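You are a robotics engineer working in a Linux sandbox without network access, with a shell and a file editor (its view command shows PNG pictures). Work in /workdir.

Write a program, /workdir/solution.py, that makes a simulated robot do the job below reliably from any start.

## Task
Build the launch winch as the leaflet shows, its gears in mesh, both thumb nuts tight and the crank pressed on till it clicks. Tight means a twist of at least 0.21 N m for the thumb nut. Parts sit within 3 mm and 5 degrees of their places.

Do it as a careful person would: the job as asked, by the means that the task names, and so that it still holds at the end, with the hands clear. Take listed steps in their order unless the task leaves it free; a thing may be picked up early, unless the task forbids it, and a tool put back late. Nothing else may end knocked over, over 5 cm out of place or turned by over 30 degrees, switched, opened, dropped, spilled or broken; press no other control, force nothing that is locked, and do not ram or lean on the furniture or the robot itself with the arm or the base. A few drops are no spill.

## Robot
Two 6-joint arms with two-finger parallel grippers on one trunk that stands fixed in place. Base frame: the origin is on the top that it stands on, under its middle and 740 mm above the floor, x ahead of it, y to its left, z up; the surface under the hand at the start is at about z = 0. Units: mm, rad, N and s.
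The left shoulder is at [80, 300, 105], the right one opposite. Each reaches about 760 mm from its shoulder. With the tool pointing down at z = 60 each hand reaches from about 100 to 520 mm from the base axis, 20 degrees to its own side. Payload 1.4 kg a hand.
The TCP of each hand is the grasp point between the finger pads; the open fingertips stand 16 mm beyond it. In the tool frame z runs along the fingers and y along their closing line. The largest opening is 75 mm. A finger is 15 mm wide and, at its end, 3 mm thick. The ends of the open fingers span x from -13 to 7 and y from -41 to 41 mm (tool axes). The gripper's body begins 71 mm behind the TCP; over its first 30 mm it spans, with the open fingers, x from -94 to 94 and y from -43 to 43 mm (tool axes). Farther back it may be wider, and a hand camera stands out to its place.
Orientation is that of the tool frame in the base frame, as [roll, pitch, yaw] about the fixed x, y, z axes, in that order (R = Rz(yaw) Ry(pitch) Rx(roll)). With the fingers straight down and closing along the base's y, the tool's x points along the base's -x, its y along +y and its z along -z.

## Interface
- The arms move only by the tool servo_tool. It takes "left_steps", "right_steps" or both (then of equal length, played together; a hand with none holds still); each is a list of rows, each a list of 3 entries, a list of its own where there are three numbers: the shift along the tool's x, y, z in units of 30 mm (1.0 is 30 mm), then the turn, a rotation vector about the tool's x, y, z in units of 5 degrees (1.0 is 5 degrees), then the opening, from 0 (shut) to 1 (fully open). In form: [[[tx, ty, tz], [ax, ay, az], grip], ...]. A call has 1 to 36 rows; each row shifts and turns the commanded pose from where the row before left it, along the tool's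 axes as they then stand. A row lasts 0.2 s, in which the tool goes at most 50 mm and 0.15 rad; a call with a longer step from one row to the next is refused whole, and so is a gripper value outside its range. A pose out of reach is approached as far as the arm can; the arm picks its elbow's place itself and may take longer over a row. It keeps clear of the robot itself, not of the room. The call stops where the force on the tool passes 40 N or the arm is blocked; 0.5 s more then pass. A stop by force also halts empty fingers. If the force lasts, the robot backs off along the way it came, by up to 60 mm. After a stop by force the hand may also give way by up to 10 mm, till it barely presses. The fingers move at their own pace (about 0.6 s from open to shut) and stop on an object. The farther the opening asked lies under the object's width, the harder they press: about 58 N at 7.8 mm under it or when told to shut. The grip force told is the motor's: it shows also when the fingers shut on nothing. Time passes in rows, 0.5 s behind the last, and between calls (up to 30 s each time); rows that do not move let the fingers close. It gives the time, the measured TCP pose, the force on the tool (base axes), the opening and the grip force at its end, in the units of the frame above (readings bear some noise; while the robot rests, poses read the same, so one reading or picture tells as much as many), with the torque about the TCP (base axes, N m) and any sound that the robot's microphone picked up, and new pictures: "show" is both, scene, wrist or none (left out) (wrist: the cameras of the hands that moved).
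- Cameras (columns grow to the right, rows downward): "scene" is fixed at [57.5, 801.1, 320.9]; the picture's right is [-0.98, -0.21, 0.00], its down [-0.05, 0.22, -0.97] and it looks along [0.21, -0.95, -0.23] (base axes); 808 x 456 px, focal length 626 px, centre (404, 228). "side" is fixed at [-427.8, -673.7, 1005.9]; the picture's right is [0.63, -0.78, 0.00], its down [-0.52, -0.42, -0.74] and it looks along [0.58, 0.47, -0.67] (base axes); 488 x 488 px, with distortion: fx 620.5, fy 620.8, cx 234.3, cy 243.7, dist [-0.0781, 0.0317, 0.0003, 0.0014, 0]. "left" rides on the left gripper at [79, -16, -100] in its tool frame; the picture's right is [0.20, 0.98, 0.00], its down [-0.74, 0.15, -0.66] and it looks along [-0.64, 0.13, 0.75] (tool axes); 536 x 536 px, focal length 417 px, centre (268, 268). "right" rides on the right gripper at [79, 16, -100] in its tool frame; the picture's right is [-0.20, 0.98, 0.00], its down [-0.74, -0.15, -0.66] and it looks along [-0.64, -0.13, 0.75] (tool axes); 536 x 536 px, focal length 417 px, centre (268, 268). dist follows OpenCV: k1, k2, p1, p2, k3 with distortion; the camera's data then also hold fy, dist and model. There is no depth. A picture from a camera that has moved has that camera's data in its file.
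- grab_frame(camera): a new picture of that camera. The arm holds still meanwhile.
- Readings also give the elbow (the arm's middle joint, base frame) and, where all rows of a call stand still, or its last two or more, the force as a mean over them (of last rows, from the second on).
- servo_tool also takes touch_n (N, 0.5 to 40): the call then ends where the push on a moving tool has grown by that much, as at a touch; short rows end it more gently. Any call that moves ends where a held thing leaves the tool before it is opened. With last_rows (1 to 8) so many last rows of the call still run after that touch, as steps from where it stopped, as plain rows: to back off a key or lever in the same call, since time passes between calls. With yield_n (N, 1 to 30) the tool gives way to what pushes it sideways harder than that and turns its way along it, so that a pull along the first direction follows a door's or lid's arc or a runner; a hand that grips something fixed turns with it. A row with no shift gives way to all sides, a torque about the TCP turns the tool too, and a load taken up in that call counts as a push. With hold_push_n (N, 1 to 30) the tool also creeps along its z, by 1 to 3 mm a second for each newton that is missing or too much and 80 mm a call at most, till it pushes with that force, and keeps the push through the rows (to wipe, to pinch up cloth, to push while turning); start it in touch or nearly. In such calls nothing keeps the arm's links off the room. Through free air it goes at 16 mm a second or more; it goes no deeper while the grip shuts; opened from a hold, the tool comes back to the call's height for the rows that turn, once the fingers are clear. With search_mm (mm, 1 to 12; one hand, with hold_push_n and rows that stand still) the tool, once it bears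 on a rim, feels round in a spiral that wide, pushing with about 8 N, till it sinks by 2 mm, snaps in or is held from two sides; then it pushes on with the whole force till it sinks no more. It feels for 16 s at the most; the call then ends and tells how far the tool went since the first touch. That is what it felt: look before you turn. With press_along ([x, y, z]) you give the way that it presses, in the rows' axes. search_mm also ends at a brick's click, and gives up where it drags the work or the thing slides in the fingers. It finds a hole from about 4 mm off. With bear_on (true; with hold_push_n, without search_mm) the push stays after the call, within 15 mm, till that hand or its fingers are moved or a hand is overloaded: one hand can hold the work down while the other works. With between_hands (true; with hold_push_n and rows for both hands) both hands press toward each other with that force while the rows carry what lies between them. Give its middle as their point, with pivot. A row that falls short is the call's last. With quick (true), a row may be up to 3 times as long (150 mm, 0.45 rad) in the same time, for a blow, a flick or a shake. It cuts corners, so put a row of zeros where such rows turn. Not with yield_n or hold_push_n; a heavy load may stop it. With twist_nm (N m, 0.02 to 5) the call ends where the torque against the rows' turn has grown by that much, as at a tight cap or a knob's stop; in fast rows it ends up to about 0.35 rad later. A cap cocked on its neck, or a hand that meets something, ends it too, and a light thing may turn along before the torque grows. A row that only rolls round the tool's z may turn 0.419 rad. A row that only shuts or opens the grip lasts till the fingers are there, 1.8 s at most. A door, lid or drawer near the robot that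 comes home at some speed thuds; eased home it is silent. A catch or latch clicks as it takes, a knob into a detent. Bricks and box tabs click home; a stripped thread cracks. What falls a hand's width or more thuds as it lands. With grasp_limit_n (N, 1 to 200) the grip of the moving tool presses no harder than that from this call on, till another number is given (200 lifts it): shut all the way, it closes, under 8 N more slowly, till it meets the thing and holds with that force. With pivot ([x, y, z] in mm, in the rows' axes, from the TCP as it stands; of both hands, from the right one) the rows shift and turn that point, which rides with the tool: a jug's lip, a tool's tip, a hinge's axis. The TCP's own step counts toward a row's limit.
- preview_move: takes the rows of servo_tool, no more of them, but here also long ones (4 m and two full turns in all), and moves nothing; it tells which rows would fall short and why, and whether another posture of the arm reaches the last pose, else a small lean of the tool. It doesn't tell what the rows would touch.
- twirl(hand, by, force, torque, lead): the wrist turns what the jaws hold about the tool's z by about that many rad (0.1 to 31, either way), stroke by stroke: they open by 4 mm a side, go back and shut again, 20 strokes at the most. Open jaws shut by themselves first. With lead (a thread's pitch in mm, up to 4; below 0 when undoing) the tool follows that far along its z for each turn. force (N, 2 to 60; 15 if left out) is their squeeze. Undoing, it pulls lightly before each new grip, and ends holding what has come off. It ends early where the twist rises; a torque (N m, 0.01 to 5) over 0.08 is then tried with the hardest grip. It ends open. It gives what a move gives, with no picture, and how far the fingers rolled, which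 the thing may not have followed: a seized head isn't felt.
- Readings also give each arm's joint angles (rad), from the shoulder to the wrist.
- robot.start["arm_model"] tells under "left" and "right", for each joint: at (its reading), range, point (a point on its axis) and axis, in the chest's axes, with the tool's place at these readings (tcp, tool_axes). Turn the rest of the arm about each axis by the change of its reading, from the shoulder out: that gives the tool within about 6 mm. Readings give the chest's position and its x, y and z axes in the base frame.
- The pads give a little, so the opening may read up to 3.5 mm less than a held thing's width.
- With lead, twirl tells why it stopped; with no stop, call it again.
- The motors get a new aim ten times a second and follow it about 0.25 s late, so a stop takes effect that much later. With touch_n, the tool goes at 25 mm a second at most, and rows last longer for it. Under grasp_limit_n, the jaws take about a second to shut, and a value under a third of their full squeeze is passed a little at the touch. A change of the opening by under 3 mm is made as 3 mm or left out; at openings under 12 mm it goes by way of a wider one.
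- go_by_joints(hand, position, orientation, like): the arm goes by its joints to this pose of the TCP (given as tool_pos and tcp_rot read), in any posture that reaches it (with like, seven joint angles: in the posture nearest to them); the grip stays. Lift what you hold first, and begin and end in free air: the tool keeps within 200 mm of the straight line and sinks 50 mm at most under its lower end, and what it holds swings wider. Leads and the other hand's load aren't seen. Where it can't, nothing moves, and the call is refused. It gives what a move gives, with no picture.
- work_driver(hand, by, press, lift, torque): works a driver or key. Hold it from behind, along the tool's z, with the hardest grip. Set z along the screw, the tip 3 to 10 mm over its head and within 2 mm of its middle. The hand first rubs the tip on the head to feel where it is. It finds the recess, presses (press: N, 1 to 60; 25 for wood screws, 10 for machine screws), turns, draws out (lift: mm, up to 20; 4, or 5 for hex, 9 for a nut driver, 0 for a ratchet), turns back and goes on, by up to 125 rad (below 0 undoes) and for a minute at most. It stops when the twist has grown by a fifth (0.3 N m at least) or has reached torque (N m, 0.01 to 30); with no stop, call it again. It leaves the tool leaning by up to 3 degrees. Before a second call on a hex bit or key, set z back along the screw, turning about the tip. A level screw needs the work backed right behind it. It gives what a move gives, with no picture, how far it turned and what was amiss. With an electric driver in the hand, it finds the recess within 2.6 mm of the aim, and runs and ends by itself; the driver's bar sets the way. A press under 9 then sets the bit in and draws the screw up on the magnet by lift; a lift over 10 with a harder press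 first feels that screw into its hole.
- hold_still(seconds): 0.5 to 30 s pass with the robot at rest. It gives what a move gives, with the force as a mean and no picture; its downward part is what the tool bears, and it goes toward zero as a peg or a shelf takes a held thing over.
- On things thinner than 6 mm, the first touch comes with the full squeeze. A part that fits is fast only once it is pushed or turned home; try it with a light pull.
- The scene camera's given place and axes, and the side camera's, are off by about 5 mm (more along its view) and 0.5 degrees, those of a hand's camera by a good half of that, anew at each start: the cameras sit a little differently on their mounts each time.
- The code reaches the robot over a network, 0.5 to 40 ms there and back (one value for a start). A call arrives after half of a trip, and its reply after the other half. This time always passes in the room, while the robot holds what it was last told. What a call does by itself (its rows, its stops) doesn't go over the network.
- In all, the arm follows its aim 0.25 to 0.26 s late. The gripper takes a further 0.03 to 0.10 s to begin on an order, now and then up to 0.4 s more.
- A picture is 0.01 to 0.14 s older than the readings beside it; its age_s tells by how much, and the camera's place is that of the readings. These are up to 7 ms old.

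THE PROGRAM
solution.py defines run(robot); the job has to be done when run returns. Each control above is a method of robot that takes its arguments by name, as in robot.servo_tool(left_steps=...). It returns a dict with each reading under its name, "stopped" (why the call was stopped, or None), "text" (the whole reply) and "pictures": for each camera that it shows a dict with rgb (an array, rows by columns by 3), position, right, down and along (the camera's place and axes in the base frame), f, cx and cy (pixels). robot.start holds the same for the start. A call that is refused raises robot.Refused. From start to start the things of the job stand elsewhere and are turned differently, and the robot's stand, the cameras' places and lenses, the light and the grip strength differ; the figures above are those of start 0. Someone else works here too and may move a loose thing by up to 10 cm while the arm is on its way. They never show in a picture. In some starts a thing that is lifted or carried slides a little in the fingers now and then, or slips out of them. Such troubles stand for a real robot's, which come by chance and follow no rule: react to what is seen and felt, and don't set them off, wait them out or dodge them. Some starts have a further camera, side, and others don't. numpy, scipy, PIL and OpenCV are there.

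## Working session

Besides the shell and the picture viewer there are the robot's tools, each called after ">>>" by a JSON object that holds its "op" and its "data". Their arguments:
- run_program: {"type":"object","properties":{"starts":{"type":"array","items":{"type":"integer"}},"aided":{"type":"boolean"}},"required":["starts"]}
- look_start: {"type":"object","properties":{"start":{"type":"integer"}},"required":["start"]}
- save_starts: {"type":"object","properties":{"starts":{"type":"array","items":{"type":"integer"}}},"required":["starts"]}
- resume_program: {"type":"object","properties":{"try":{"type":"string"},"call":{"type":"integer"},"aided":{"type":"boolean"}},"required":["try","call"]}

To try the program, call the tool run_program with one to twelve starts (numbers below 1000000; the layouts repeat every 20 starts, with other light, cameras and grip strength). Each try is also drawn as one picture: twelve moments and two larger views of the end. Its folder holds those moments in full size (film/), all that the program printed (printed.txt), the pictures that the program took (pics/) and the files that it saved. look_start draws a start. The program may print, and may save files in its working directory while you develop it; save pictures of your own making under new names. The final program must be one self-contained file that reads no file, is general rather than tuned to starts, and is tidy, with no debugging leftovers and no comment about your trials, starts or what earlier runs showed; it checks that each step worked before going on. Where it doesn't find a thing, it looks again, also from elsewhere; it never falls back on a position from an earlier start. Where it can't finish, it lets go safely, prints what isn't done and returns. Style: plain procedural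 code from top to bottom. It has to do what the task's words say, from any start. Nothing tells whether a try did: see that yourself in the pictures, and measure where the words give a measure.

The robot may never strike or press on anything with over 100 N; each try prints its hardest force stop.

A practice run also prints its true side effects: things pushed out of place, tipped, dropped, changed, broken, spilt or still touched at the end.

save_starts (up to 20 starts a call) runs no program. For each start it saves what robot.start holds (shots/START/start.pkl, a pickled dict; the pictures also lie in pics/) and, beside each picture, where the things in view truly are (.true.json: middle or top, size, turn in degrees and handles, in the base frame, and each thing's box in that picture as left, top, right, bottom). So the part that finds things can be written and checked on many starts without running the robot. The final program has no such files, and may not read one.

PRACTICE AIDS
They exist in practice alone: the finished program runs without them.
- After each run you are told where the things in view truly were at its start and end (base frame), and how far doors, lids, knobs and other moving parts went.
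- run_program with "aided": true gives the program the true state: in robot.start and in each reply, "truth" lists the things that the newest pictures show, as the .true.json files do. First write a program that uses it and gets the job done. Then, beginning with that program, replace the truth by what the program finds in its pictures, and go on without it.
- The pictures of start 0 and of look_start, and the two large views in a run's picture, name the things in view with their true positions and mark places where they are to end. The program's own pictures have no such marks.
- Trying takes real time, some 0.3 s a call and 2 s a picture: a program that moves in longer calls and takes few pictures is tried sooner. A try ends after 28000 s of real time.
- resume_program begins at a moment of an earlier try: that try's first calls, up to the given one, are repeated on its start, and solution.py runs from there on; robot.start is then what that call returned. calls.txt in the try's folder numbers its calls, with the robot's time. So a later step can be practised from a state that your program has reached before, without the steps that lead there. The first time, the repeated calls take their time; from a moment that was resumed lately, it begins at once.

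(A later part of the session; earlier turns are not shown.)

```bash
cd /workdir; cat src/i_plan.py src/j_hands.py dbg.py x2.py dev.py t12.py mock.py
```

```text
# ---------------------------------------------------------------- planning a carry

ANY_WAY, LENGTHWISE = np.arange(0, 360, 15) * DEG, np.array([0, 180]) * DEG


def grip(width, height, beyond, at=0.0, turn=None, headings=ANY_WAY):
    """A place to hold a part by: its width, its axes in the part's, and how far beyond the TCP it lies."""
    return SimpleNamespace(width=width, frame=pose((at, 0, height), 0 * Z if turn is None else turn), beyond=beyond,
                           headings=headings, flat=turn is not None)


GRIPS = {
    'axle': [grip(10, 52, 5), grip(10, 60, 11)],
    'pinion': [grip(15.8, 50, 5), grip(10, 75, 11)],
    'short spacer': [grip(18, 5.5, 11.5)],
    'tall spacer': [grip(18, 11, 8)],
    'blue gear': [grip(16, 33, 5), grip(16, 38, 9)],
    'green gear': [grip(16, 28, 7.5), grip(16, 31, 10)],
    'drum': [grip(38.2, 25.6, 7), grip(38.2, 25.6, 10)],
    'bridge': [grip(26, 4, beyond, turn=Z * np.pi / 2, headings=LENGTHWISE) for beyond in (8, 11)],
    'nut': [grip(27, 9.4, 9.5)],
    'crank': [grip(12.8, 30, 11, KNOB), grip(21, 12, 8, headings=LENGTHWISE),
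              *[grip(17.6, 9, 9, turn=X * side * np.pi / 2, headings=LENGTHWISE) for side in (1, -1)]],
}
LEANS, BEST_LEAN = range(-128, 129, 8), 8 * DEG
GAP = 7.0


def make_goal(T, entry, headings=ANY_WAY, leans=LEANS, swing=(0,)):
    """Where a part is to go, how far above that it starts to engage, and how it may be turned and held there."""
    return SimpleNamespace(at=inverse(board_pose()) @ T, entry=entry, headings=headings, leans=leans, swing=swing)


def goal_pose(goal):
    return board_pose() @ goal.at


def plain_pose(part):
    """A part's pose without the turn about its own axis, where that doesn't matter for a grasp."""
    if part.kind in ('bridge', 'crank') or part.pose[2, 2] < -0.9:
        return part.pose
    return aligned(pose(part.pose[:3, 3]), part.pose[:3, 2])


def way_out(tools):
    """The direction nearest to straight up in which the open fingers can leave a part."""
    closing = tools[..., :3, 1]
    return unit(Z - closing * closing[..., 2:])


def moved_out(tools, distance):
    tools = tools.copy()
    tools[..., :3, 3] += distance * way_out(tools)
    return tools


def awkwardness(arm, stages, opening, things):
    """A cost for each of many tool poses, taken through these stages; inf where out of reach or blocked."""
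    balls = hand_balls(arm, opening)
    tips, rest = balls[balls[:, 2] > 8], balls[balls[:, 2] <= 8]
    joints = [readings_for(arm, tools) for tools in stages]
    slack = np.min([leeway(arm, each) for each in joints], axis=0)
    costs = np.where(slack > JOINT_MARGIN, 0.15 / np.maximum(slack, 0.01), np.inf)
    room = np.full(len(costs), 30.0)
    for tools, each in zip(stages, joints):
        live = np.isfinite(costs)
        if live.any():
            at = tools[live]
            room[live] = np.min([room[live], room_from(things, at, rest), room_over_ground(at, rest),
                                 room_in_bounds(at, rest) + 8, room_from_robot(arm, each[live], balls) + 5], axis=0)
            touching = np.minimum(room_from(things, at, tips), room_over_ground(at, tips)) < 0.2
            costs[np.flatnonzero(live)[touching | (room[live] < 2.5)]] = np.inf
    lean = np.arctan2(-stages[0][:, 2, 0], -stages[0][:, 2, 2])
    return costs + 6 / np.maximum(room, 1) + np.abs(lean - BEST_LEAN) / (32 * DEG) + 3 * np.abs(stages[0][:, 2, 1])


def best_place(arm, in_hand, width, goal, things):
    """The cost and the part's pose for the best way to bring it, held like this, to its goal."""
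    seats = np.array([turned_about(goal_pose(goal), goal_pose(goal)[:3, 3], angle * Z) for angle in goal.headings])
    tools = seats @ inverse(in_hand)
    stages = [shifted(tools, rise * Z) for rise in np.linspace(0, goal.entry + 16, 2 + int(goal.entry / 20))]
    stages += [seats @ spin(Z, angle) @ inverse(in_hand) for angle in goal.swing if angle]
    costs = awkwardness(arm, stages, width + GAP, things)
    lens = SimpleNamespace(**vars(arm.lens))
    lens.mask = hand_mask(lens, arm, width)
    marks = carry(board_pose(), edges_of('frame', np.eye(4), 500 * Z)[0][::4])
    for i in np.flatnonzero(np.isfinite(costs)):
        camera = shifted(tools[i], goal.entry * Z) @ camera_mount(arm)
        near = np.linalg.norm(marks - camera[:3, 3], axis=1) < 300
        costs[i] += 20 / (10 + (in_sight(lens, project(lens, camera, marks)) & near).sum())
    return costs.min(), seats[costs.argmin()]


def best_carry(part, goal, arms=None, but=None):
    """The easiest way for one hand to take a part to its goal, or None."""
    things, plain, best = obstacles(but or part), plain_pose(part), None
    options = [(abs(lean * DEG - BEST_LEAN) / (16 * DEG) * is_level(plain) + 0.6 * min(rank, 1), rank, lean, hold)
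               for lean in goal.leans for rank, hold in enumerate(GRIPS[part.kind])]
    for least, rank, lean, hold in sorted(options, key=lambda option: option[0]):
        if best and best.cost < least + 1.2:
            break
        tools = plain @ hold.frame @ np.array([tool_turn(yaw, lean * DEG) for yaw in hold.headings]) @ pose(-hold.beyond * Z)
        tools = tools[(tools[:, 2, 2] < -0.5) & (np.abs(tools[:, 2, 1]) < 0.5)]
        for arm in (arms or world.arms.values()) if len(tools) else ():
            lack = np.maximum(1.2 - room_over_ground(tools, hand_balls(arm, hold.width + 2 * GAP)[:24]), 0)
            picks = moved_out(tools, lack[:, None])
            fitting = (lack < 3.5) & (room_from([(part.kind, plain)], picks, hand_balls(arm, hold.width + 3)) > 0.5)
            if not fitting.any():
                continue
            picks, lack = picks[fitting], lack[fitting]
            costs = awkwardness(arm, [moved_out(picks, rise) for rise in (0, 18, 40)], hold.width + 2 * GAP, things)
            costs += 0.6 * min(rank, 1) + lack / 4 + 0.2 * (1 - picks[:, :3, 0] @ tool_now(arm)[:3, 0])
            for i in np.argsort(costs)[:3 if part.kind in ('crank', 'bridge') else 1]:
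                if costs[i] < (best.cost if best else np.inf):
                    cost = costs[i] + best_place(arm, inverse(picks[i]) @ plain, hold.width, goal, things)[0]
                    if cost < (best.cost if best else np.inf):
                        best = SimpleNamespace(cost=cost, arm=arm, grasp=inverse(plain) @ picks[i], hold=hold)
    return best


def free_spots(part):
    """Spots on the mat where a part has room round it."""
    spots = np.array([board_pose() @ pose((*xy, BOARD_TOP)) for xy in BOARD_MIDDLE + grid(300, 20)
                      if (np.abs(xy - BOARD_MIDDLE) < BOARD_HALF - 45).all()])
    girth = max(p.radius for p in solids(part.kind)) if part.pose[2, 2] > 0.5 else 30
    return spots[room_from(obstacles(but=part), spots, np.array([[0, 0, 8, girth], [0, 0, 40, girth]])) > 22, :3, 3]


def resting(kind, turn, spot):
    """A part in this orientation with its middle over a spot that it rests on."""
    T = pose(-carry(turn, middle_of(kind))) @ turn
    return shifted(T, spot - part_balls(kind, T)[:, 2].min() * Z)


def best_relay(part, goal):
    """A carry to a free spot from where the part can go on to its goal, and that spot's goal; or None."""
    def reach(point):
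        return np.array([np.linalg.norm((point - arm.points[0])[:2]) for arm in world.arms.values()])

    def stretch(spot):
        ends = place_of(part), goal_pose(goal)[:3, 3]
        return sum(np.maximum(reach(spot), reach(end)).min() + 0.3 * abs(reach(spot)[reach(end).argmin()] - 320)
                   for end in ends) + 0.1 * np.linalg.norm(spot - ends[0])

    lying = pose(turn=turn_of(plain_pose(part)))
    foot = list(world.arms.values())[reach(goal_pose(goal)[:3, 3]).argmin()].points[0]
    tried, relays = [], []
    for spot in sorted(free_spots(part), key=stretch):
        if len(tried) == 8 or relays and len(tried) > 1:
            break
        if any(np.linalg.norm(spot - other) < 55 for other in tried):
            continue
        tried.append(spot)
        stops = [make_goal(pose(spot), 0)] if part.kind not in ('axle', 'crank', 'bridge') else []
        for way in (0, np.pi) if lying[2, 2] < 0.5 else ():
            turn = spin(Z, heading(spot - foot) + way - heading(lying[:3, 2])) @ lying
            stops.append(make_goal(resting(part.kind, turn, spot), 0, headings=(0,)))
        for stop in stops:
            second = best_carry(new_part(part.kind, goal_pose(stop)), goal, but=part)
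            first = second and best_carry(part, stop)
            if first:
                relays.append((first.cost + 2 * second.cost, first, stop))
    return min(relays, key=lambda relay: relay[0])[1:] if relays else None
# ---------------------------------------------------------------- taking hold

def centred(in_hand, hold):
    """The axes of the held spot once the fingers have shut on it, and the part's pose in the hand then."""
    T = in_hand @ hold.frame
    T = aligned(T, unit(T[:3, 2] * [1, 0, 1]))
    T[1, 3] = 0
    spot = axes_pose([np.cross(Y, T[:3, 2]), Y, T[:3, 2]], T[:3, 3])
    if hold.flat:
        T = spot @ spin(Z, np.pi * (T[1, 1] < 0))
    return spot, T @ inverse(hold.frame)


def doubt_about(spot, T, spread):
    """The covariance, in a pose's own axes, for shifts and turns of this spread in another spot's axes."""
    M = inverse(T) @ spot
    A = np.kron(np.eye(2), M[:3, :3])
    A[:3, 3:] = np.cross(M[:3, 3], M[:3, :3].T).T
    return A @ np.diag(np.square(spread)) @ A.T


def measure_held(view):
    """Fits the held part in the picture; looks farther afield if it has slid in the fingers."""
    held = view.arm.held
    tool, others = view.camera @ inverse(camera_mount(view.arm)), things_in(view, but=held)
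    yaw = 0.4 if held.hold.flat else 5

    def fit(start, centre, slide, turn):
        spot, centre = centred(centre, held.hold)
        doubt = doubt_about(spot, centre, (slide, 0.3, slide, 0.4 * DEG, turn * DEG, yaw * DEG))
        T, found = fit_part(view, held.kind, tool @ start, doubt, others, tool @ centre)
        return found, inverse(tool) @ T

    found, T = fit(held.pose, held.taken, 1.0, 1.5)
    if found < max(0.75, held.found - 0.1):
        spot = centred(held.pose, held.hold)[0]
        turned = [tool @ spot @ spin(Y, angle * DEG) @ inverse(spot) @ held.pose for angle in range(-24, 25, 4)]
        starts = [centred(inverse(tool) @ start, held.hold)[1] for start in matched(view, held.kind, turned, others, 36)[:3]]
        slid = max([fit(start, start, 4.0, 6.0) for start in starts] + [(0, T)], key=lambda each: each[0])
        if slid[0] > max(found + 0.1, 0.55):
            found, T = slid
            held.taken = T
    held.found = found
    if found > 0.45:
        held.pose = T


def look(arm, about=True):
    """Takes a picture and brings what is known of the arm, its load and (if asked) the loose parts up to date."""
    view = photograph(arm)
    if arm.held:
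        measure_held(view)
    view.registered = world.board_found and register(view) > 0 or arm.grey is None and find_board(view)
    arm.slip = view.camera @ inverse(true_tool(arm, view.joints) @ camera_mount(arm))
    if view.registered:
        if not world.parts:
            world.parts = [new_part('bridge', board_pose() @ pose(BRIDGE_REST))]
        balance_white(view)
    if arm.grey is not None:
        view.paints = paints(view)
        if about:
            see_parts(view)
            see_axles(view)
    return view


def holding(arm):
    """Whether the fingers are still as far apart as the part is wide."""
    return -4.5 < world.reply[arm.hand + '_grip_width'] - arm.held.hold.width < 2.5


def held_pose(arm):
    return tool_now(arm) @ arm.held.pose


def pick_up(part, goal, plan):
    """Takes a part by the planned grasp, after a close look, and lifts it clear."""
    arm, kind = plan.arm, part.kind
    for _ in range(3):
        arm.grip = (plan.hold.width + 2 * GAP) / FULL_OPENING
        hover = moved_out(plain_pose(part) @ plan.grasp, 40)
        travel(arm, hover)
        view = look(arm)
        if part.view != view.number or part.kind != kind:
            forget(part) if part.kind == kind else None
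            raise Trouble(f'the {kind} is not where it was')
        plan = best_carry(part, goal, [arm])
        if plan is None:
            raise Trouble(f'the {kind} cannot be taken as it lies')
        tool = plain_pose(part) @ plan.grasp
        if miss(arm, moved_out(tool, 40)) < 20:
            break
    else:
        raise Trouble(f'the {kind} does not hold still')
    arm.grip = (plan.hold.width + 2 * GAP) / FULL_OPENING
    glide(arm, moved_out(tool, 30))
    glide(arm, moved_out(tool, 6))
    settle(arm, tool, 0.8)
    in_hand = centred(inverse(tool_now(arm)) @ part.pose, plan.hold)[1]
    arm.held = SimpleNamespace(kind=kind, pose=in_hand, taken=in_hand, hold=plan.hold, found=0.0)
    forget(part)
    set_opening(arm, 0)
    if holding(arm):
        look(arm, about=False)
        glide(arm, moved_out(tool_now(arm), 18), 6)
        glide(arm, moved_out(tool_now(arm), 22))
    if not holding(arm):
        raise Trouble(f'the {kind} is not in the fingers')


def let_go(arm, rise):
    """Opens the fingers and lifts the hand clear; the part is taken to be where it was held."""
    part = new_part(arm.held.kind, held_pose(arm))
    set_opening(arm, arm.held.hold.width + GAP)
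    arm.held = None
    world.parts.append(part)
    glide(arm, moved_out(tool_now(arm), rise))
    return part
# ---- dev hook
import pickle, copy, time, traceback, os
np.set_printoptions(suppress=True, linewidth=200, precision=2)
class Logger:
    def __init__(s, robot):
        s.robot = robot; s.start = robot.start; s.Refused = robot.Refused; s.log = []; s.n = 0; s.marks = {}
    def __getattr__(s, name):
        f = getattr(s.robot, name)
        def g(**k):
            snap = snapshot() if k.get('show') == 'wrist' else None
            t = time.time(); r = f(**k); s.n += 1
            s.log.append(dict(n=s.n, name=name, args=k, reply=r, snap=snap, real=time.time() - t))
            return r
        return g
_trace = open('trace.txt', 'w')
def say(*a): print('#%d' % world.robot.n, *a, file=_trace, flush=True)
def snapshot(): return pickle.dumps({k: v for k, v in vars(world).items() if k not in ('robot', 'reply')})
def mark(name):
    world.robot.marks[world.robot.n] = (name, snapshot()); say('MARK', name, 'clock %.0f' % world.reply['clock'])
def rel(T):
    B = inverse(board_pose()) @ T
    return '[%.1f %.1f %.1f | %.1f %.1f yaw %.1f]' % (*B[:3, 3], *(np.arcsin(B[:2, 2]) / DEG), heading(B[:3, 0]) / DEG)
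def forces(arm):
    r = world.reply; return 'F%s w%.1f' % (np.round(r[arm.hand + '_contact_force'], 1), r[arm.hand + '_grip_width'])
def traced(name, after):
    f = globals()[name]
    def g(*a, **k):
        t = time.time()
        try: r = f(*a, **k)
        except Trouble as e: say('  !', name, e); raise
        after(r, time.time() - t, *a, **k); return r
    globals()[name] = g
def _look(v, t, arm, *a, **k):
    h = arm.held
    say('look', arm.hand[0], 'pic', v.number, 'reg' if v.registered else 'NOREG', 'slip', offset(true_tool(arm, v.joints), tool_now(arm))[:3],
        *(('held %.2f' % h.found, rel(held_pose(arm)), 'inhand', offset(h.taken, h.pose) / np.r_[1, 1, 1, DEG, DEG, DEG]) if h else ('tool', rel(tool_now(arm)))), '%.1fs' % t)
def _glide(r, t, arm, tool, *a, **k):
    say('  glide err', (tool_now(arm)[:3, 3] - tool[:3, 3]), '%.1fdeg' % (np.linalg.norm(offset(tool, tool_now(arm))[3:]) / DEG), rel(held_pose(arm)) if arm.held else '', forces(arm))
traced('look', _look); traced('glide', _glide)
traced('follow', lambda r, t, arm, tool: say('follow', arm.hand[0], rel(tool), 'miss %.1f' % miss(arm, tool), forces(arm)))
traced('best_carry', lambda p, t, part, *a, **k: say('plan', part.kind, rel(part.pose), p and '%s cost %.1f lean %.0f' % (p.arm.hand, p.cost, np.arctan2(-p.grasp[2, 0], -p.grasp[2, 2]) / DEG), '%.1fs' % t) if 'but' not in k else None)
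traced('set_opening', lambda r, t, arm, o: say('  opening', o, forces(arm)))
def run(robot):
    L = Logger(robot); t0 = time.time(); world.robot = L
    try:
        if 'RESUME' in globals():
            _, log, marks = pickle.load(open('/workdir/runs/%s/log.pkl' % RESUME[0], 'rb'))
            vars(world).update(pickle.loads(marks[RESUME[1]][1])); world.reply = robot.start; L.n = RESUME[1]
        else: begin(L)
        job()
    except Exception: say(traceback.format_exc()); print(traceback.format_exc()[-300:])
    print('real %.0f calls %d clock %.0f' % (time.time() - t0, L.n, world.reply['clock']))
    pickle.dump((L.start, L.log, L.marks), open('log.pkl', 'wb'))
def begin(robot):
    start = robot.start
    world.robot, world.reply, world.parts, world.board_found, world.pictures = robot, start, [], False, 0
    world.state = np.zeros(2 * ARM_STATES + 4); world.doubt = np.diag(np.r_[ARM_DOUBT, ARM_DOUBT, BOARD_DOUBT] ** 2)
    world.arms = {h: make_arm(start, h) for h in HANDS}
    world.farthest = max(read_tool(h)[0, 3] for h in HANDS) + 40
    for a in world.arms.values():
        v = make_view(a, start['pictures'][a.hand]); calibrate_mount(a, [v]); place_view(v)
        a.lens = SimpleNamespace(size=v.size, focal=v.focal, centre=v.centre, mask=v.mask)
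def job():
    get_bearings(); mark('bearings')
    survey(); mark('survey')
    for p in world.parts: say(p.kind, round(p.merit, 2), rel(p.pose))
    for hole in HOLES[1:]:
        goal = make_goal(board_pose() @ pose((0, hole, PLATE_TOP - HOLE_DEPTH)), HOLE_DEPTH)
        part = min([p for p in world.parts if p.kind == 'axle' and not p.fixed], key=lambda p: p.pose[1, 3])
        plan = best_carry(part, goal); arm = plan.arm
        pick_up(part, goal, plan); mark('picked')
        seat = inverse(board_pose()) @ best_place(arm, arm.held.pose, 10, goal, obstacles())[1]
        at = lambda h: shifted(board_pose() @ seat, h * Z) @ inverse(arm.held.pose)
        travel(arm, at(15 + 20)); look(arm, False)
        for h in (10, 4):
            glide(arm, at(15 + h)); look(arm, False)
        for h in (15, 12, 8, 4, 0, -2, -4):
            glide(arm, at(h), 4)
            if h in (12, 0, -4): look(arm, False)
        glide(arm, moved_out(tool_now(arm), 2), 4)
        p = let_go(arm, 45); p.fixed = True
        v = look(arm); T, m = stands_at(v, 'axle', goal_pose(goal), things_in(v, p)); say('stands', m, rel(T)); p.pose = T
        mark('axle')
import glob,pickle,os,json,time
for _f in sorted(glob.glob('/workdir/src/[a-y]*.py')): exec(compile(open(_f).read(),_f,'exec'))
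np.set_printoptions(suppress=True,linewidth=200,precision=2)
def init(start,board=None):
    world.reply=start;world.parts=[];world.pictures=0;world.board_found=board is not None
    world.state=np.zeros(2*ARM_STATES+4);world.doubt=np.diag(np.r_[ARM_DOUBT,ARM_DOUBT,30,30,.5,5*DEG]**2)
    if board is not None: world.state[-4:-2]=board
    world.arms={h:make_arm(start,h) for h in HANDS}
def overlay(view,items,s=2,crop=None,rot=True,raw=None):
    im=cv2.resize(np.uint8(np.clip(view.tones**2-4,0,255))[:,:,::-1],None,fx=s,fy=s,interpolation=cv2.INTER_CUBIC)
    for kind,T in items:
        P,W=visible_edges(view,view.camera,kind,T,[o for o in items if o[1] is not T])
        for x,y in (project(view,view.camera,carry(T,P))+.5)*s-.5:
            cv2.circle(im,(int(x*8),int(y*8)),7,(255,0,255) if 'green' in kind else (0,255,0),-1,cv2.LINE_AA,3)
    if crop is not None:
        c=(project(view,view.camera,np.array(crop[0],float))+.5)*s;im=cv2.getRectSubPix(im,(crop[1],crop[1]),tuple(c))
    return np.ascontiguousarray(im[::-1,::-1]) if rot else im
def tile(ims,cols,name='v/a.png'):
    ims=list(ims)
    while len(ims)%cols: ims.append(ims[0]*0)
    cv2.imwrite(name,np.vstack([np.hstack(ims[i:i+cols]) for i in range(0,len(ims),cols)]))
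from t9 import *
import dev
def scene(k):
    start=pickle.load(open(f'shots/{k}/start.pkl','rb'));init(start)
    D={}
    for f in glob.glob(f'shots/{k}/pics/*.true.json'):
        j=json.load(open(f));j=j if isinstance(j,list) else j.get('things',j)
        for t in j:D[(t['name'],tuple(t.get('centre',t.get('middle',()))))]=t
    TT=list(D.values());fr=([t['centre'] for t in TT if t['name']=='winch frame']+[np.array(t['centre'])-(35,0,0) for t in TT if t['name']=='winch board']+[{10:(235,-60,0),17:(235,-160,0),19:(235,-110,0)}.get(k)])[0]
    world.state[-4:-2]=fr[:2];world.board_found=True
    for a in world.arms.values():
        v=make_view(a,start['pictures'][a.hand]);a.lens=SimpleNamespace(size=v.size,focal=v.focal,centre=v.centre,mask=v.mask)
    for t in TT:
        kd=kind_of(t)
        if not kd:continue
        c=np.array(t['centre'],float);T=pose((*c[:2],0),Z*t['yaw']*DEG)
        if kd=='crank' and t['tilt']>45:T=T@spin(Y,12*DEG)@spin(X,np.pi/2)@pose((-9,0,-19))
        elif kd=='bridge':T=pose((*c[:2],10))
        else:T=T@spin(Y,t['tilt']*DEG)
        P=part_balls(kd,T)[:,:3];T=shifted(T,Z*((10 if kd=='bridge' else 0)-(P[:,2]-ground_at(P)).min()))
        world.parts.append(new_part(kd,T))
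    return fr
if __name__=='__main__':
  for k in map(int,sys.argv[1:]):
    fr=scene(k);t=time.time();out=[]
    B=board_pose()
    steps=[('axle',HOLES[i],11.6,15) for i in(1,2,3)]+[('pinion',57,11.6,15),('short spacer',-23,26.6,55),('tall spacer',-63,26.6,55),('blue gear',17,26.6,55),('green gear',-23,35.6,46),('drum',-63,44.6,37),('bridge',0,72.6,23),('nut',105,80.6,12),('nut',-105,80.6,12),('crank',57,83,13)]
    for kd,y,z,e in steps:
        g=make_goal(B@pose((0,y,z)),e)
        if kd=='bridge':g.headings=[0]
        if kd=='nut':g.leans=(0,);g.swing=np.array([-50,50])*DEG
        P=sorted([p for p in world.parts if p.kind==kd and not p.fixed],key=lambda p:np.linalg.norm(p.pose[:3,3]-goal_pose(g)[:3,3]))
        if not P:out.append(kd[:5]+'?');continue
        p=P[0];pl=best_carry(p,g);tag=''
        if not pl:
            r=best_relay(p,g);tag='RELAY';pl=r and r[0]
        if tag or kd=='crank' or not pl or pl.cost>4:out.append('%s %s'%(kd[:5],tag)+('%s%.0f/%.1f'%(pl.arm.hand[0],np.arctan2(-pl.grasp[2,0],-pl.grasp[2,2])/DEG,pl.cost) if pl else 'FAIL'))
        p.pose=goal_pose(g);p.fixed=True
    print(k,fr[:2],'%.0fs'%(time.time()-t),' | '.join(out))
# kinematic stand-in for quick checks of the planning code
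import pickle,numpy as np,copy
def make(ns,k):
    start=pickle.load(open(f'/workdir/shots/{k}/start.pkl','rb'))
    class R:
        class Refused(Exception):pass
        def __init__(s): s.start=start;s.r={a:b for a,b in start.items() if a!='pictures'};s.r['stopped']=None;s.rows=0
        def servo_tool(s,show='none',**k):
            for h in('left','right'):
                rows=k.get(h+'_steps')
                if not rows:continue
                assert len(rows)<=36
                T=ns['read_tool'](h,s.r)
                for t,a,g in rows:
                    assert np.linalg.norm(t)*30<=50 and np.linalg.norm(a)*5*np.pi/180<=.15,(t,a)
                    T=ns['nudged'](T,np.r_[np.array(t)*30,np.array(a)*5*np.pi/180])
                s.r=dict(s.r);s.r[h+'_tool_pos']=T[:3,3].tolist();s.r[h+'_tcp_rot']=ns['Rotation'].from_matrix(T[:3,:3]).as_euler('xyz').tolist();s.r[h+'_grip_width']=75*g
                s.r['clock']+=.5+.2*len(rows)
                if show=='wrist': return dict(s.r,pictures={h:start['pictures'][h]})
            return s.r
        def grab_frame(s,camera): return dict(s.r,pictures={camera:start['pictures'][camera]})
    return R()
if __name__=='__main__':
    import sys,os
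    ns={};exec(compile(open('/workdir/solution.py').read(),'solution.py','exec'),ns);os.chdir('/tmp');ns['run'](make(ns,int(sys.argv[1])))
```

```bash
cd /workdir; ls runs runs/008_start0 runs/008_start0/film v start0/pics | head -80; cat runs/008_start0/trace.txt | head -90; cat shots/0/pics/*scene.true.json | head -c 3000
```

```text
runs:
002_start0
003_start0
004_start0
004_start12
005_start0
007_start10
007_start11
007_start15
007_start16
007_start2
007_start6
008_start0
008_start1
008_start6

runs/008_start0:
calls.txt
film
film.png
log.pkl
pics
printed.txt
solution.py
trace.txt

runs/008_start0/film:
00_0s.png
01_18s.png
02_29s.png
03_55s.png
04_79s.png
05_103s.png
06_119s.png
07_140s.png
08_168s.png
09_198s.png
10_223s.png
11_249s.png

start0/pics:
000_left.json
000_left.png
000_right.json
000_right.png
000_scene.json
000_scene.png
000_side.json
000_side.png

v:
a.jpg
a.png
b.png
d10.png
d11.png
d15.png
d16.png
d2.png
d6.png
scenes.jpg
sides.jpg
#1 follow r [220.6 -491.5 185.0 | 7.7 -9.2 yaw 130.0] miss 1.8 F[ 0.5 -0.1  1.2] w75.0
#2 follow l [224.9 14.2 145.0 | 0.0 0.0 yaw -170.0] miss 2.2 F[ 0.4 -2.1  0. ] w75.0
#3 look l pic 3 NOREG slip [0. 0. 0.] tool [226.5 12.8 144.3 | -0.3 0.0 yaw -170.5] 2.6s
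#4 follow l [244.9 -20.4 175.0 | 7.4 -13.0 yaw 84.1] miss 4.7 F[1.6 0.1 0.2] w75.0
#5 look l pic 4 reg slip [ 0.   -0.01  0.  ] tool [-49.8 45.3 172.2 | 7.8 -11.9 yaw 88.6] 3.2s
#6 follow l [-67.9 76.7 145.0 | 0.0 0.0 yaw 123.1] miss 4.4 F[-1.1  1.3 -0.2] w75.0
#7 look l pic 5 reg slip [-0.21  0.08 -0.33] tool [-61.9 74.7 147.3 | 1.9 -0.0 yaw 121.9] 3.5s
#8 follow l [-44.2 39.5 175.0 | 7.6 -12.9 yaw 156.5] miss 3.7 F[ 0.5 -1.1  0.8] w75.0
#9 look l pic 6 reg slip [ 0.08 -0.22 -0.07] tool [-44.8 41.2 172.5 | 7.3 -12.1 yaw 156.2] 3.0s
#10 follow l [-71.0 551.1 185.0 | 7.6 9.2 yaw -129.7] miss 4.8 F[0.7 0.9 0.8] w75.0
#11 follow r [-64.2 45.4 145.0 | 0.0 0.0 yaw -154.7] miss 3.6 F[-0.1 -2.2 -0.8] w75.0
#12 look r pic 7 reg slip [ 0.12 -0.06 -0.05] tool [-64.3 45.1 142.9 | 1.2 -0.1 yaw -155.7] 2.0s
#13 follow r [-98.8 -15.1 210.0 | 7.4 13.0 yaw -155.7] miss 3.3 F[-0.2  0.2 -0.2] w75.0
#14 look r pic 8 reg slip [0.07 0.12 0.04] tool [-99.6 -16.6 210.5 | 7.2 11.5 yaw -156.4] 2.0s
#14 MARK bearings clock 37
#15 follow r [-44.7 81.2 175.0 | 7.4 12.9 yaw -156.0] miss 1.8 F[-1.1 -1.8 -1. ] w75.0
#16 look r pic 9 reg slip [ 0.09 -0.31  0.08] tool [-44.8 79.8 176.2 | 7.7 13.1 yaw -155.4] 2.4s
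#17 follow r [-31.2 -72.2 210.0 | 11.5 9.6 yaw 115.4] miss 2.6 F[ 0.3  0.3 -0.8] w75.0
#18 look r pic 10 reg slip [ 0.23  0.26 -0.32] tool [-30.0 -69.5 210.5 | 12.4 9.9 yaw 115.8] 2.1s
#19 follow r [29.9 -239.4 210.0 | 15.0 -0.0 yaw 109.3] miss 4.2 F[-1.9  0.4 -1.2] w75.0
#20 look r pic 11 NOREG slip [ 0. -0.  0.] tool [27.2 -239.9 206.5 | 14.8 -0.3 yaw 108.0] 1.8s
#21 follow r [-165.5 125.1 175.0 | 2.6 14.8 yaw -170.7] miss 10.3 F[-0.3 -1.  -0.8] w75.0
#22 look r pic 12 reg slip [ 0.52 -0.22  0.19] tool [-174.6 119.3 176.6 | 1.6 14.7 yaw -169.0] 3.8s
#23 follow r [-68.2 -431.1 185.0 | 7.7 -9.2 yaw 130.1] miss 3.5 F[ 0.8 -0.1 -0.5] w75.0
#24 follow l [80.3 247.8 145.0 | 0.0 0.0 yaw -129.9] miss 5.4 F[-1.5 -0.2 -0.7] w75.0
#25 look l pic 13 NOREG slip [ 0. -0.  0.] tool [76.8 244.0 146.5 | 0.3 -0.8 yaw -130.7] 3.9s
#26 follow l [115.2 71.4 140.0 | 15.2 -12.7 yaw -115.8] miss 4.6 F[-0.6  1.3  0. ] w75.0
#27 look l pic 14 reg slip [ 0.13 -0.59 -0.83] tool [118.2 74.7 141.4 | 15.5 -11.9 yaw -115.7] 4.9s
#28 follow l [-165.2 -4.0 174.9 | 2.6 -14.8 yaw 170.7] miss 7.1 F[ 1.1 -1.   0.5] w75.0
#29 look l pic 15 reg slip [0.8  0.65 0.58] tool [-168.1 -8.6 172.7 | 2.0 -15.2 yaw 171.5] 2.5s
#30 follow l [-150.4 -82.2 140.0 | 3.3 -19.7 yaw 63.1] miss 5.3 F[-0.5  1.2 -0.9] w75.0
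#31 look l pic 16 reg slip [-0.08 -0.13  0.02] tool [-150.1 -77.3 141.4 | 3.2 -19.3 yaw 62.9] 3.2s
#32 follow l [-65.4 552.2 185.0 | 7.7 9.1 yaw -130.2] miss 3.5 F[-0.5  0.3  0.8] w75.0
#33 follow r [119.0 -113.5 175.0 | 14.1 5.0 yaw 163.8] miss 6.4 F[-0.6 -1.1 -0.4] w75.0
#34 look r pic 17 reg slip [-1.14  0.24 -0.62] tool [114.9 -111.4 178.2 | 13.9 5.6 yaw 164.7] 1.5s
#35 follow r [-149.1 203.6 139.9 | 3.5 19.7 yaw -63.5] miss 3.8 F[-0.5  0.2  0.5] w75.0
#36 look r pic 18 NOREG slip [0. 0. 0.] tool [-145.3 204.6 140.7 | 3.6 19.6 yaw -64.5] 2.9s
#36 MARK survey clock 104
#36 bridge 0.98 [123.3 -0.1 17.7 | 0.1 0.0 yaw -0.1]
#36 tall spacer 0.81 [-46.4 -207.8 9.2 | -0.0 0.0 yaw -0.7]
#36 crank 0.58 [51.4 -224.0 21.1 | -85.5 3.7 yaw 87.0]
#36 nut 0.91 [69.4 136.7 9.0 | -0.0 -0.0 yaw -119.0]
#36 drum 0.86 [15.0 -180.8 7.6 | -0.0 -0.0 yaw -3.0]
#36 crank 0.89 [98.5 200.7 21.4 | 19.6 -70.3 yaw 19.1]
#36 crank 0.88 [161.4 165.0 20.5 | -25.3 64.7 yaw -154.5]
#36 axle 0.8 [-60.2 178.2 9.0 | 0.4 0.3 yaw -0.1]
#36 axle 0.73 [-60.2 214.3 9.0 | 0.8 0.8 yaw -0.1]
#36 blue gear 0.9 [154.2 -235.8 7.3 | -0.1 0.0 yaw -11.2]
#36 nut 0.92 [117.0 -307.3 7.8 | 0.0 -0.0 yaw -0.6]
#36 short spacer 0.92 [-10.9 -250.8 8.2 | -0.0 0.0 yaw -0.2]
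#36 green gear 0.84 [84.6 315.6 6.9 | 0.1 -0.1 yaw -5.9]
#36 plan axle [-60.2 178.2 9.0 | 0.4 0.3 yaw -0.1] left cost 2.0 lean 8 0.2s
#37 follow r [-68.2 -431.3 184.9 | 7.7 -9.2 yaw 129.8] miss 7.3 F[ 1.6 -0.6  1. ] w75.0
#38 follow l [-59.6 179.2 105.9 | 1.6 -8.0 yaw 104.9] miss 4.3 F[-1.  -0.5  1.9] w24.0
#39 look l pic 19 reg slip [-0.43  0.45 -0.52] tool [-57.5 177.9 114.1 | 2.3 -8.9 yaw 106.0] 3.0s
#39 plan axle [-60.0 177.9 8.4 | 0.2 -0.7 yaw 0.1] left cost 1.7 lean 8 0.0s
#40 follow l [-59.7 177.9 105.3 | -0.2 -7.3 yaw 90.1] miss 2.9 F[-0.5  0.9 -0.4] w24.0
#41 look l pic 20 reg slip [ 0.07  0.59 -0.35] tool [-56.1 177.0 105.3 | 0.3 -7.6 yaw 90.0] 2.6s
#41 plan axle [-60.0 177.9 8.7 | -0.0 -0.4 yaw 0.2] left cost 1.7 lean 8 0.0s
#42   glide err [-1.06  1.55  0.15] 0.7deg  F[ 1.6 -1.2  0.5] w24.0
#43   glide err [ 0.05 -0.9   1.15] 0.3deg  F[-0.3  0.6  1.1] w24.0
#44   glide err [-0.58 -0.35 -0.57] 0.2deg  F[0.7 0.2 0.3] w24.0
#45   glide err [-0.39 -0.35 -0.57] 0.2deg  F[-0.1 -0.2  0.3] w24.0
#46   opening 0 F[ 1.3 -1.   0. ] w8.5
#47 look l pic 21 reg slip [ 0.05  0.34 -0.02] held 0.92 [-60.2 177.9 8.5 | -0.2 -0.6 yaw -0.0] inhand [ 0.28  0.19  0.1   0.22 -0.18  0.04] 1.9s
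#48   glide err [ 1.27 -0.9  -1.84] 0.4deg [-58.8 176.6 24.6 | -0.4 -0.2 yaw 0.1] F[ 0.4 -0.1 -1.2] w8.5
#49   glide err [-0.24  0.68  0.68] 0.0deg [-59.1 177.3 47.3 | -0.4 -0.2 yaw 0.1] F[-0.5  0.7 -1.1] w8.5
#49 MARK picked clock 131
#50 follow l [-0.3 17.2 102.9 | 5.7 -6.0 yaw 134.7] miss 2.0 F[-1.2  1.4 -0.8] w8.5
#51 look l pic 22 reg slip [-0.46  1.07 -0.17] held 0.73 [0.5 15.8 48.3 | 0.3 0.3 yaw 44.9] inhand [ 0.13  0.26  0.13  0.49 -0.1   0.02] 1.7s
#52   glide err [-1.31  2.51 -1.69] 0.9deg [-1.9 20.1 34.9 | 0.6 -0.6 yaw 44.9] F[ 1.7 -2.5  0.5] w8.5
#53 look l pic 23 reg slip [-0.31  1.06  0.35] held 0.81 [-1.8 20.6 33.8 | 0.8 -0.7 yaw 44.9] inhand [ 0.03  0.54  0.07  0.61 -0.02 -0.05] 1.2s
#54   glide err [ 0.31 -0.15  0.86] 0.3deg [0.0 17.0 31.5 | 0.3 -0.1 yaw 44.9] F[ 0.8 -1.  -0.8] w8.5
#55 look l pic 24 reg slip [-0.27  1.24  0.08] held 0.75 [0.5 17.2 31.8 | 0.1 -0.1 yaw 44.9] inhand [ 0.1   0.48  0.03  0.5  -0.07 -0.11] 1.5s
#56   glide err [ 0.59  0.18 -1.24] 0.4deg [0.8 17.4 25.4 | -0.2 -0.2 yaw 44.9] F[ 1.5 -2.6  0.1] w8.5
#57   glide err [0.7  1.09 0.31] 0.3deg [0.8 17.9 23.9 | -0.1 0.2 yaw 45.1] F[ 1.3 -1.7 -0.1] w8.5
#58 look l pic 25 reg slip [-0.09  0.17  0.1 ] held 0.83 [-0.1 17.3 23.9 | -0.1 0.2 yaw 45.0] inhand [ 0.09  0.56  0.03  0.51 -0.08 -0.05] 2.3s
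#59   glide err [-1.27 -0.91  2.57] 0.2deg [-1.1 15.9 22.2 | -0.2 0.1 yaw 45.0] F[-1.7  2.5 -1.1] w8.5
#60   glide err [-0.98 -0.48  0.27] 0.3deg [-0.8 16.4 15.9 | -0.2 0.1 yaw 45.1] F[ 0.  -0.9  0.9] w8.5
#61   glide err [0.33 0.34 0.24] 0.3deg [0.2 17.4 11.8 | 0.1 -0.1 yaw 45.2] F[-0.4 -0.2  0.2] w8.5
#62 look l pic 26 reg slip [-0.09 -0.28 -0.66] held 0.82 [-0.0 17.1 12.6 | 0.0 0.1 yaw 45.3] inhand [ 0.09  0.42  0.02  0.38 -0.08 -0.07] 1.7s
#63   glide err [-0.18 -0.12  2.61] 0.4deg [-0.3 16.6 12.2 | 0.2 0.2 yaw 45.3] F[0.  0.3 5.4] w8.5
#64   glide err [-0.58  0.48  3.63] 0.3deg [-0.6 17.2 11.2 | 0.0 0.2 yaw 45.2] F[-1.7  0.5 13.3] w8.5
#65 look l pic 27 reg slip [-0.67 -0.01 -1.41] held 0.84 [0.1 16.9 12.3 | -0.1 0.4 yaw 45.3] inhand [ 0.09  0.42  0.01  0.39 -0.1  -0.07] 2.1s
#66   glide err [-0.31 -0.41 -1.7 ] 0.1deg [-0.2 16.6 12.6 | -0.2 0.3 yaw 45.2] F[-1.7  0.3 10.6] w8.5
#67   opening 17.0 F[-1.7  2.5 -0.3] w16.5
#68   glide err [ 1.08 -1.8  -1.01] 0.8deg  F[-1.4  1.3 -1.9] w16.5
#69 look l pic 28 reg slip [-0.24  0.1   0.06] tool [1.6 15.4 107.2 | 6.1 -6.4 yaw 134.9] 2.6s
#69 stands 0.8888888888888888 [0.0 16.9 12.0 | 0.7 -0.4 yaw 0.1]
#69 MARK axle clock 154
{"time_s": 0.0, "things": [{"name": "steel axle", "centre": [225.0, 190.0, 44.0], "size": [10.0, 10.0, 70.0], "yaw": -90.0, "tilt": 0, "foot_top_z": [9.0, 79.0], "box": [370, 315, 380, 367]}, {"name": "steel axle", "centre": [225.0, 154.0, 44.0], "size": [10.0, 10.0, 70.0], "yaw": -90.0, "tilt": 0, "foot_top_z": [9.0, 79.0], "box": [378, 304, 387, 354]}, {"name": "steel axle", "centre": [225.0, 118.0, 44.0], "size": [10.0, 10.0, 70.0], "yaw": -90.0, "tilt": 0, "foot_top_z": [9.0, 79.0], "box": [385, 294, 394, 342]}, {"name": "pinion shaft", "centre": [226.0, 253.0, 51.0], "size": [28.0, 28.0, 84.0], "yaw":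 113.0, "tilt": 0, "foot_top_z": [9.0, 93.0], "box": [344, 324, 372, 405]}, {"name": "short spacer", "centre": [279.0, -307.0, 14.0], "size": [18.0, 18.0, 9.0], "yaw": 7.0, "tilt": 0, "foot_top_z": [9.0, 18.0], "box": [410, 250, 419, 257]}, {"name": "double gear", "centre": [438.0, -292.0, 32.0], "size": [60.0, 60.0, 45.0], "yaw": -101.0, "tilt": 0, "foot_top_z": [9.0, 54.0], "box": [315, 230, 347, 257]}, {"name": "double gear", "centre": [374.0, 253.0, 27.0], "size": [60.0, 60.0, 36.0], "yaw": 85.0, "tilt": 0, "foot_top_z": [9.0, 45.0], "box": [194, 355, 253, 403]}, {"name": "drum gear", "centre": [300.0, -240.0, 23.0], "size": [60.0, 60.0, 27.0], "yaw": -80.0, "tilt": 0, "foot_top_z": [9.0, 36.0], "box": [379, 248, 412, 266]}, {"name": "bridge plate", "centre": [408.0, -60.0, 23.0], "size": [236.0, 26.0, 8.0], "yaw": -90.0, "tilt": 0, "foot_top_z": [19.0, 27.0], "box": [264, 262, 332, 314]}, {"name": "thumb nut", "centre": [355.0, 77.0, 16.0], "size": [28.0, 28.0, 14.0], "yaw": 159.0, "tilt": 0, "foot_top_z": [9.0, 23.0], "box": [290, 315, 312, 331]}, {"name": "thumb nut", "centre": [407.0, -364.0, 16.0], "size": [28.0, 28.0, 14.0], "yaw": -155.0, "tilt": 0, "foot_top_z": [9.0, 23.0], "box": [350, 237, 364, 246]}, {"name": "winch crank", "centre": [430.0, 119.0, 19.0], "size": [41.0, 22.0, 39.0], "yaw": -155.0, "tilt": 91, "foot_top_z": [4.0, 34.0], "box": [218, 315, 251, 341]}, {"name": "duster", "centre": [281.0, 464.0, 18.0], "corners": [[165.0, 423.0, 1.0], [372.0, 429.0, 10.0], [375.0, 516.0, 5.0], [243.0, 550.0, 1.0]], "top_z": 66.0, "own_corners": [[375.0, 516.0, 5.0], [372.0, 429.0, 10.0], [190.0, 457.0, 1.0], [243.0, 550.0, 1.0]], "lies_open": 0.25}, {"name": "winch frame", "centre": [285.0, -60.0, 51.0], "size": [240.0, 72.0, 84.0], "yaw": -90.0, "tilt": 0, "foot_top_z":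 [9.0, 93.0], "box": [331, 228, 417, 328]}, {"name": "winch board", "centre": [320.0, -60.0, 11.0], "size": [640.0, 300.0, 22.0], "yaw": -90.0, "tilt": 0, "foot_top_z": [0.0, 22.0], "box": [140, 243, 450, 420]}, {"name": "teal t-shirt", "centre": [293.0, -561.0, 32.0], "corners": [[192.0, -510.0, 4.0], [340.0, -678.0, 8.0], [392.0, -605.0, 2.0], [222.0, -461.0, 4.0]], "top_z": 111.0, "own_corners": [[214.0, -565.0, 1.0], [286.0, -557.0, 1.0], [342.0, -659.0, 1.0], [238.0, -484.0, 1.0]], "lies_open": 0.21, "neck": [377.0, -583.0, 5.0], "box": [390, 198, 419, 238]}]}
```

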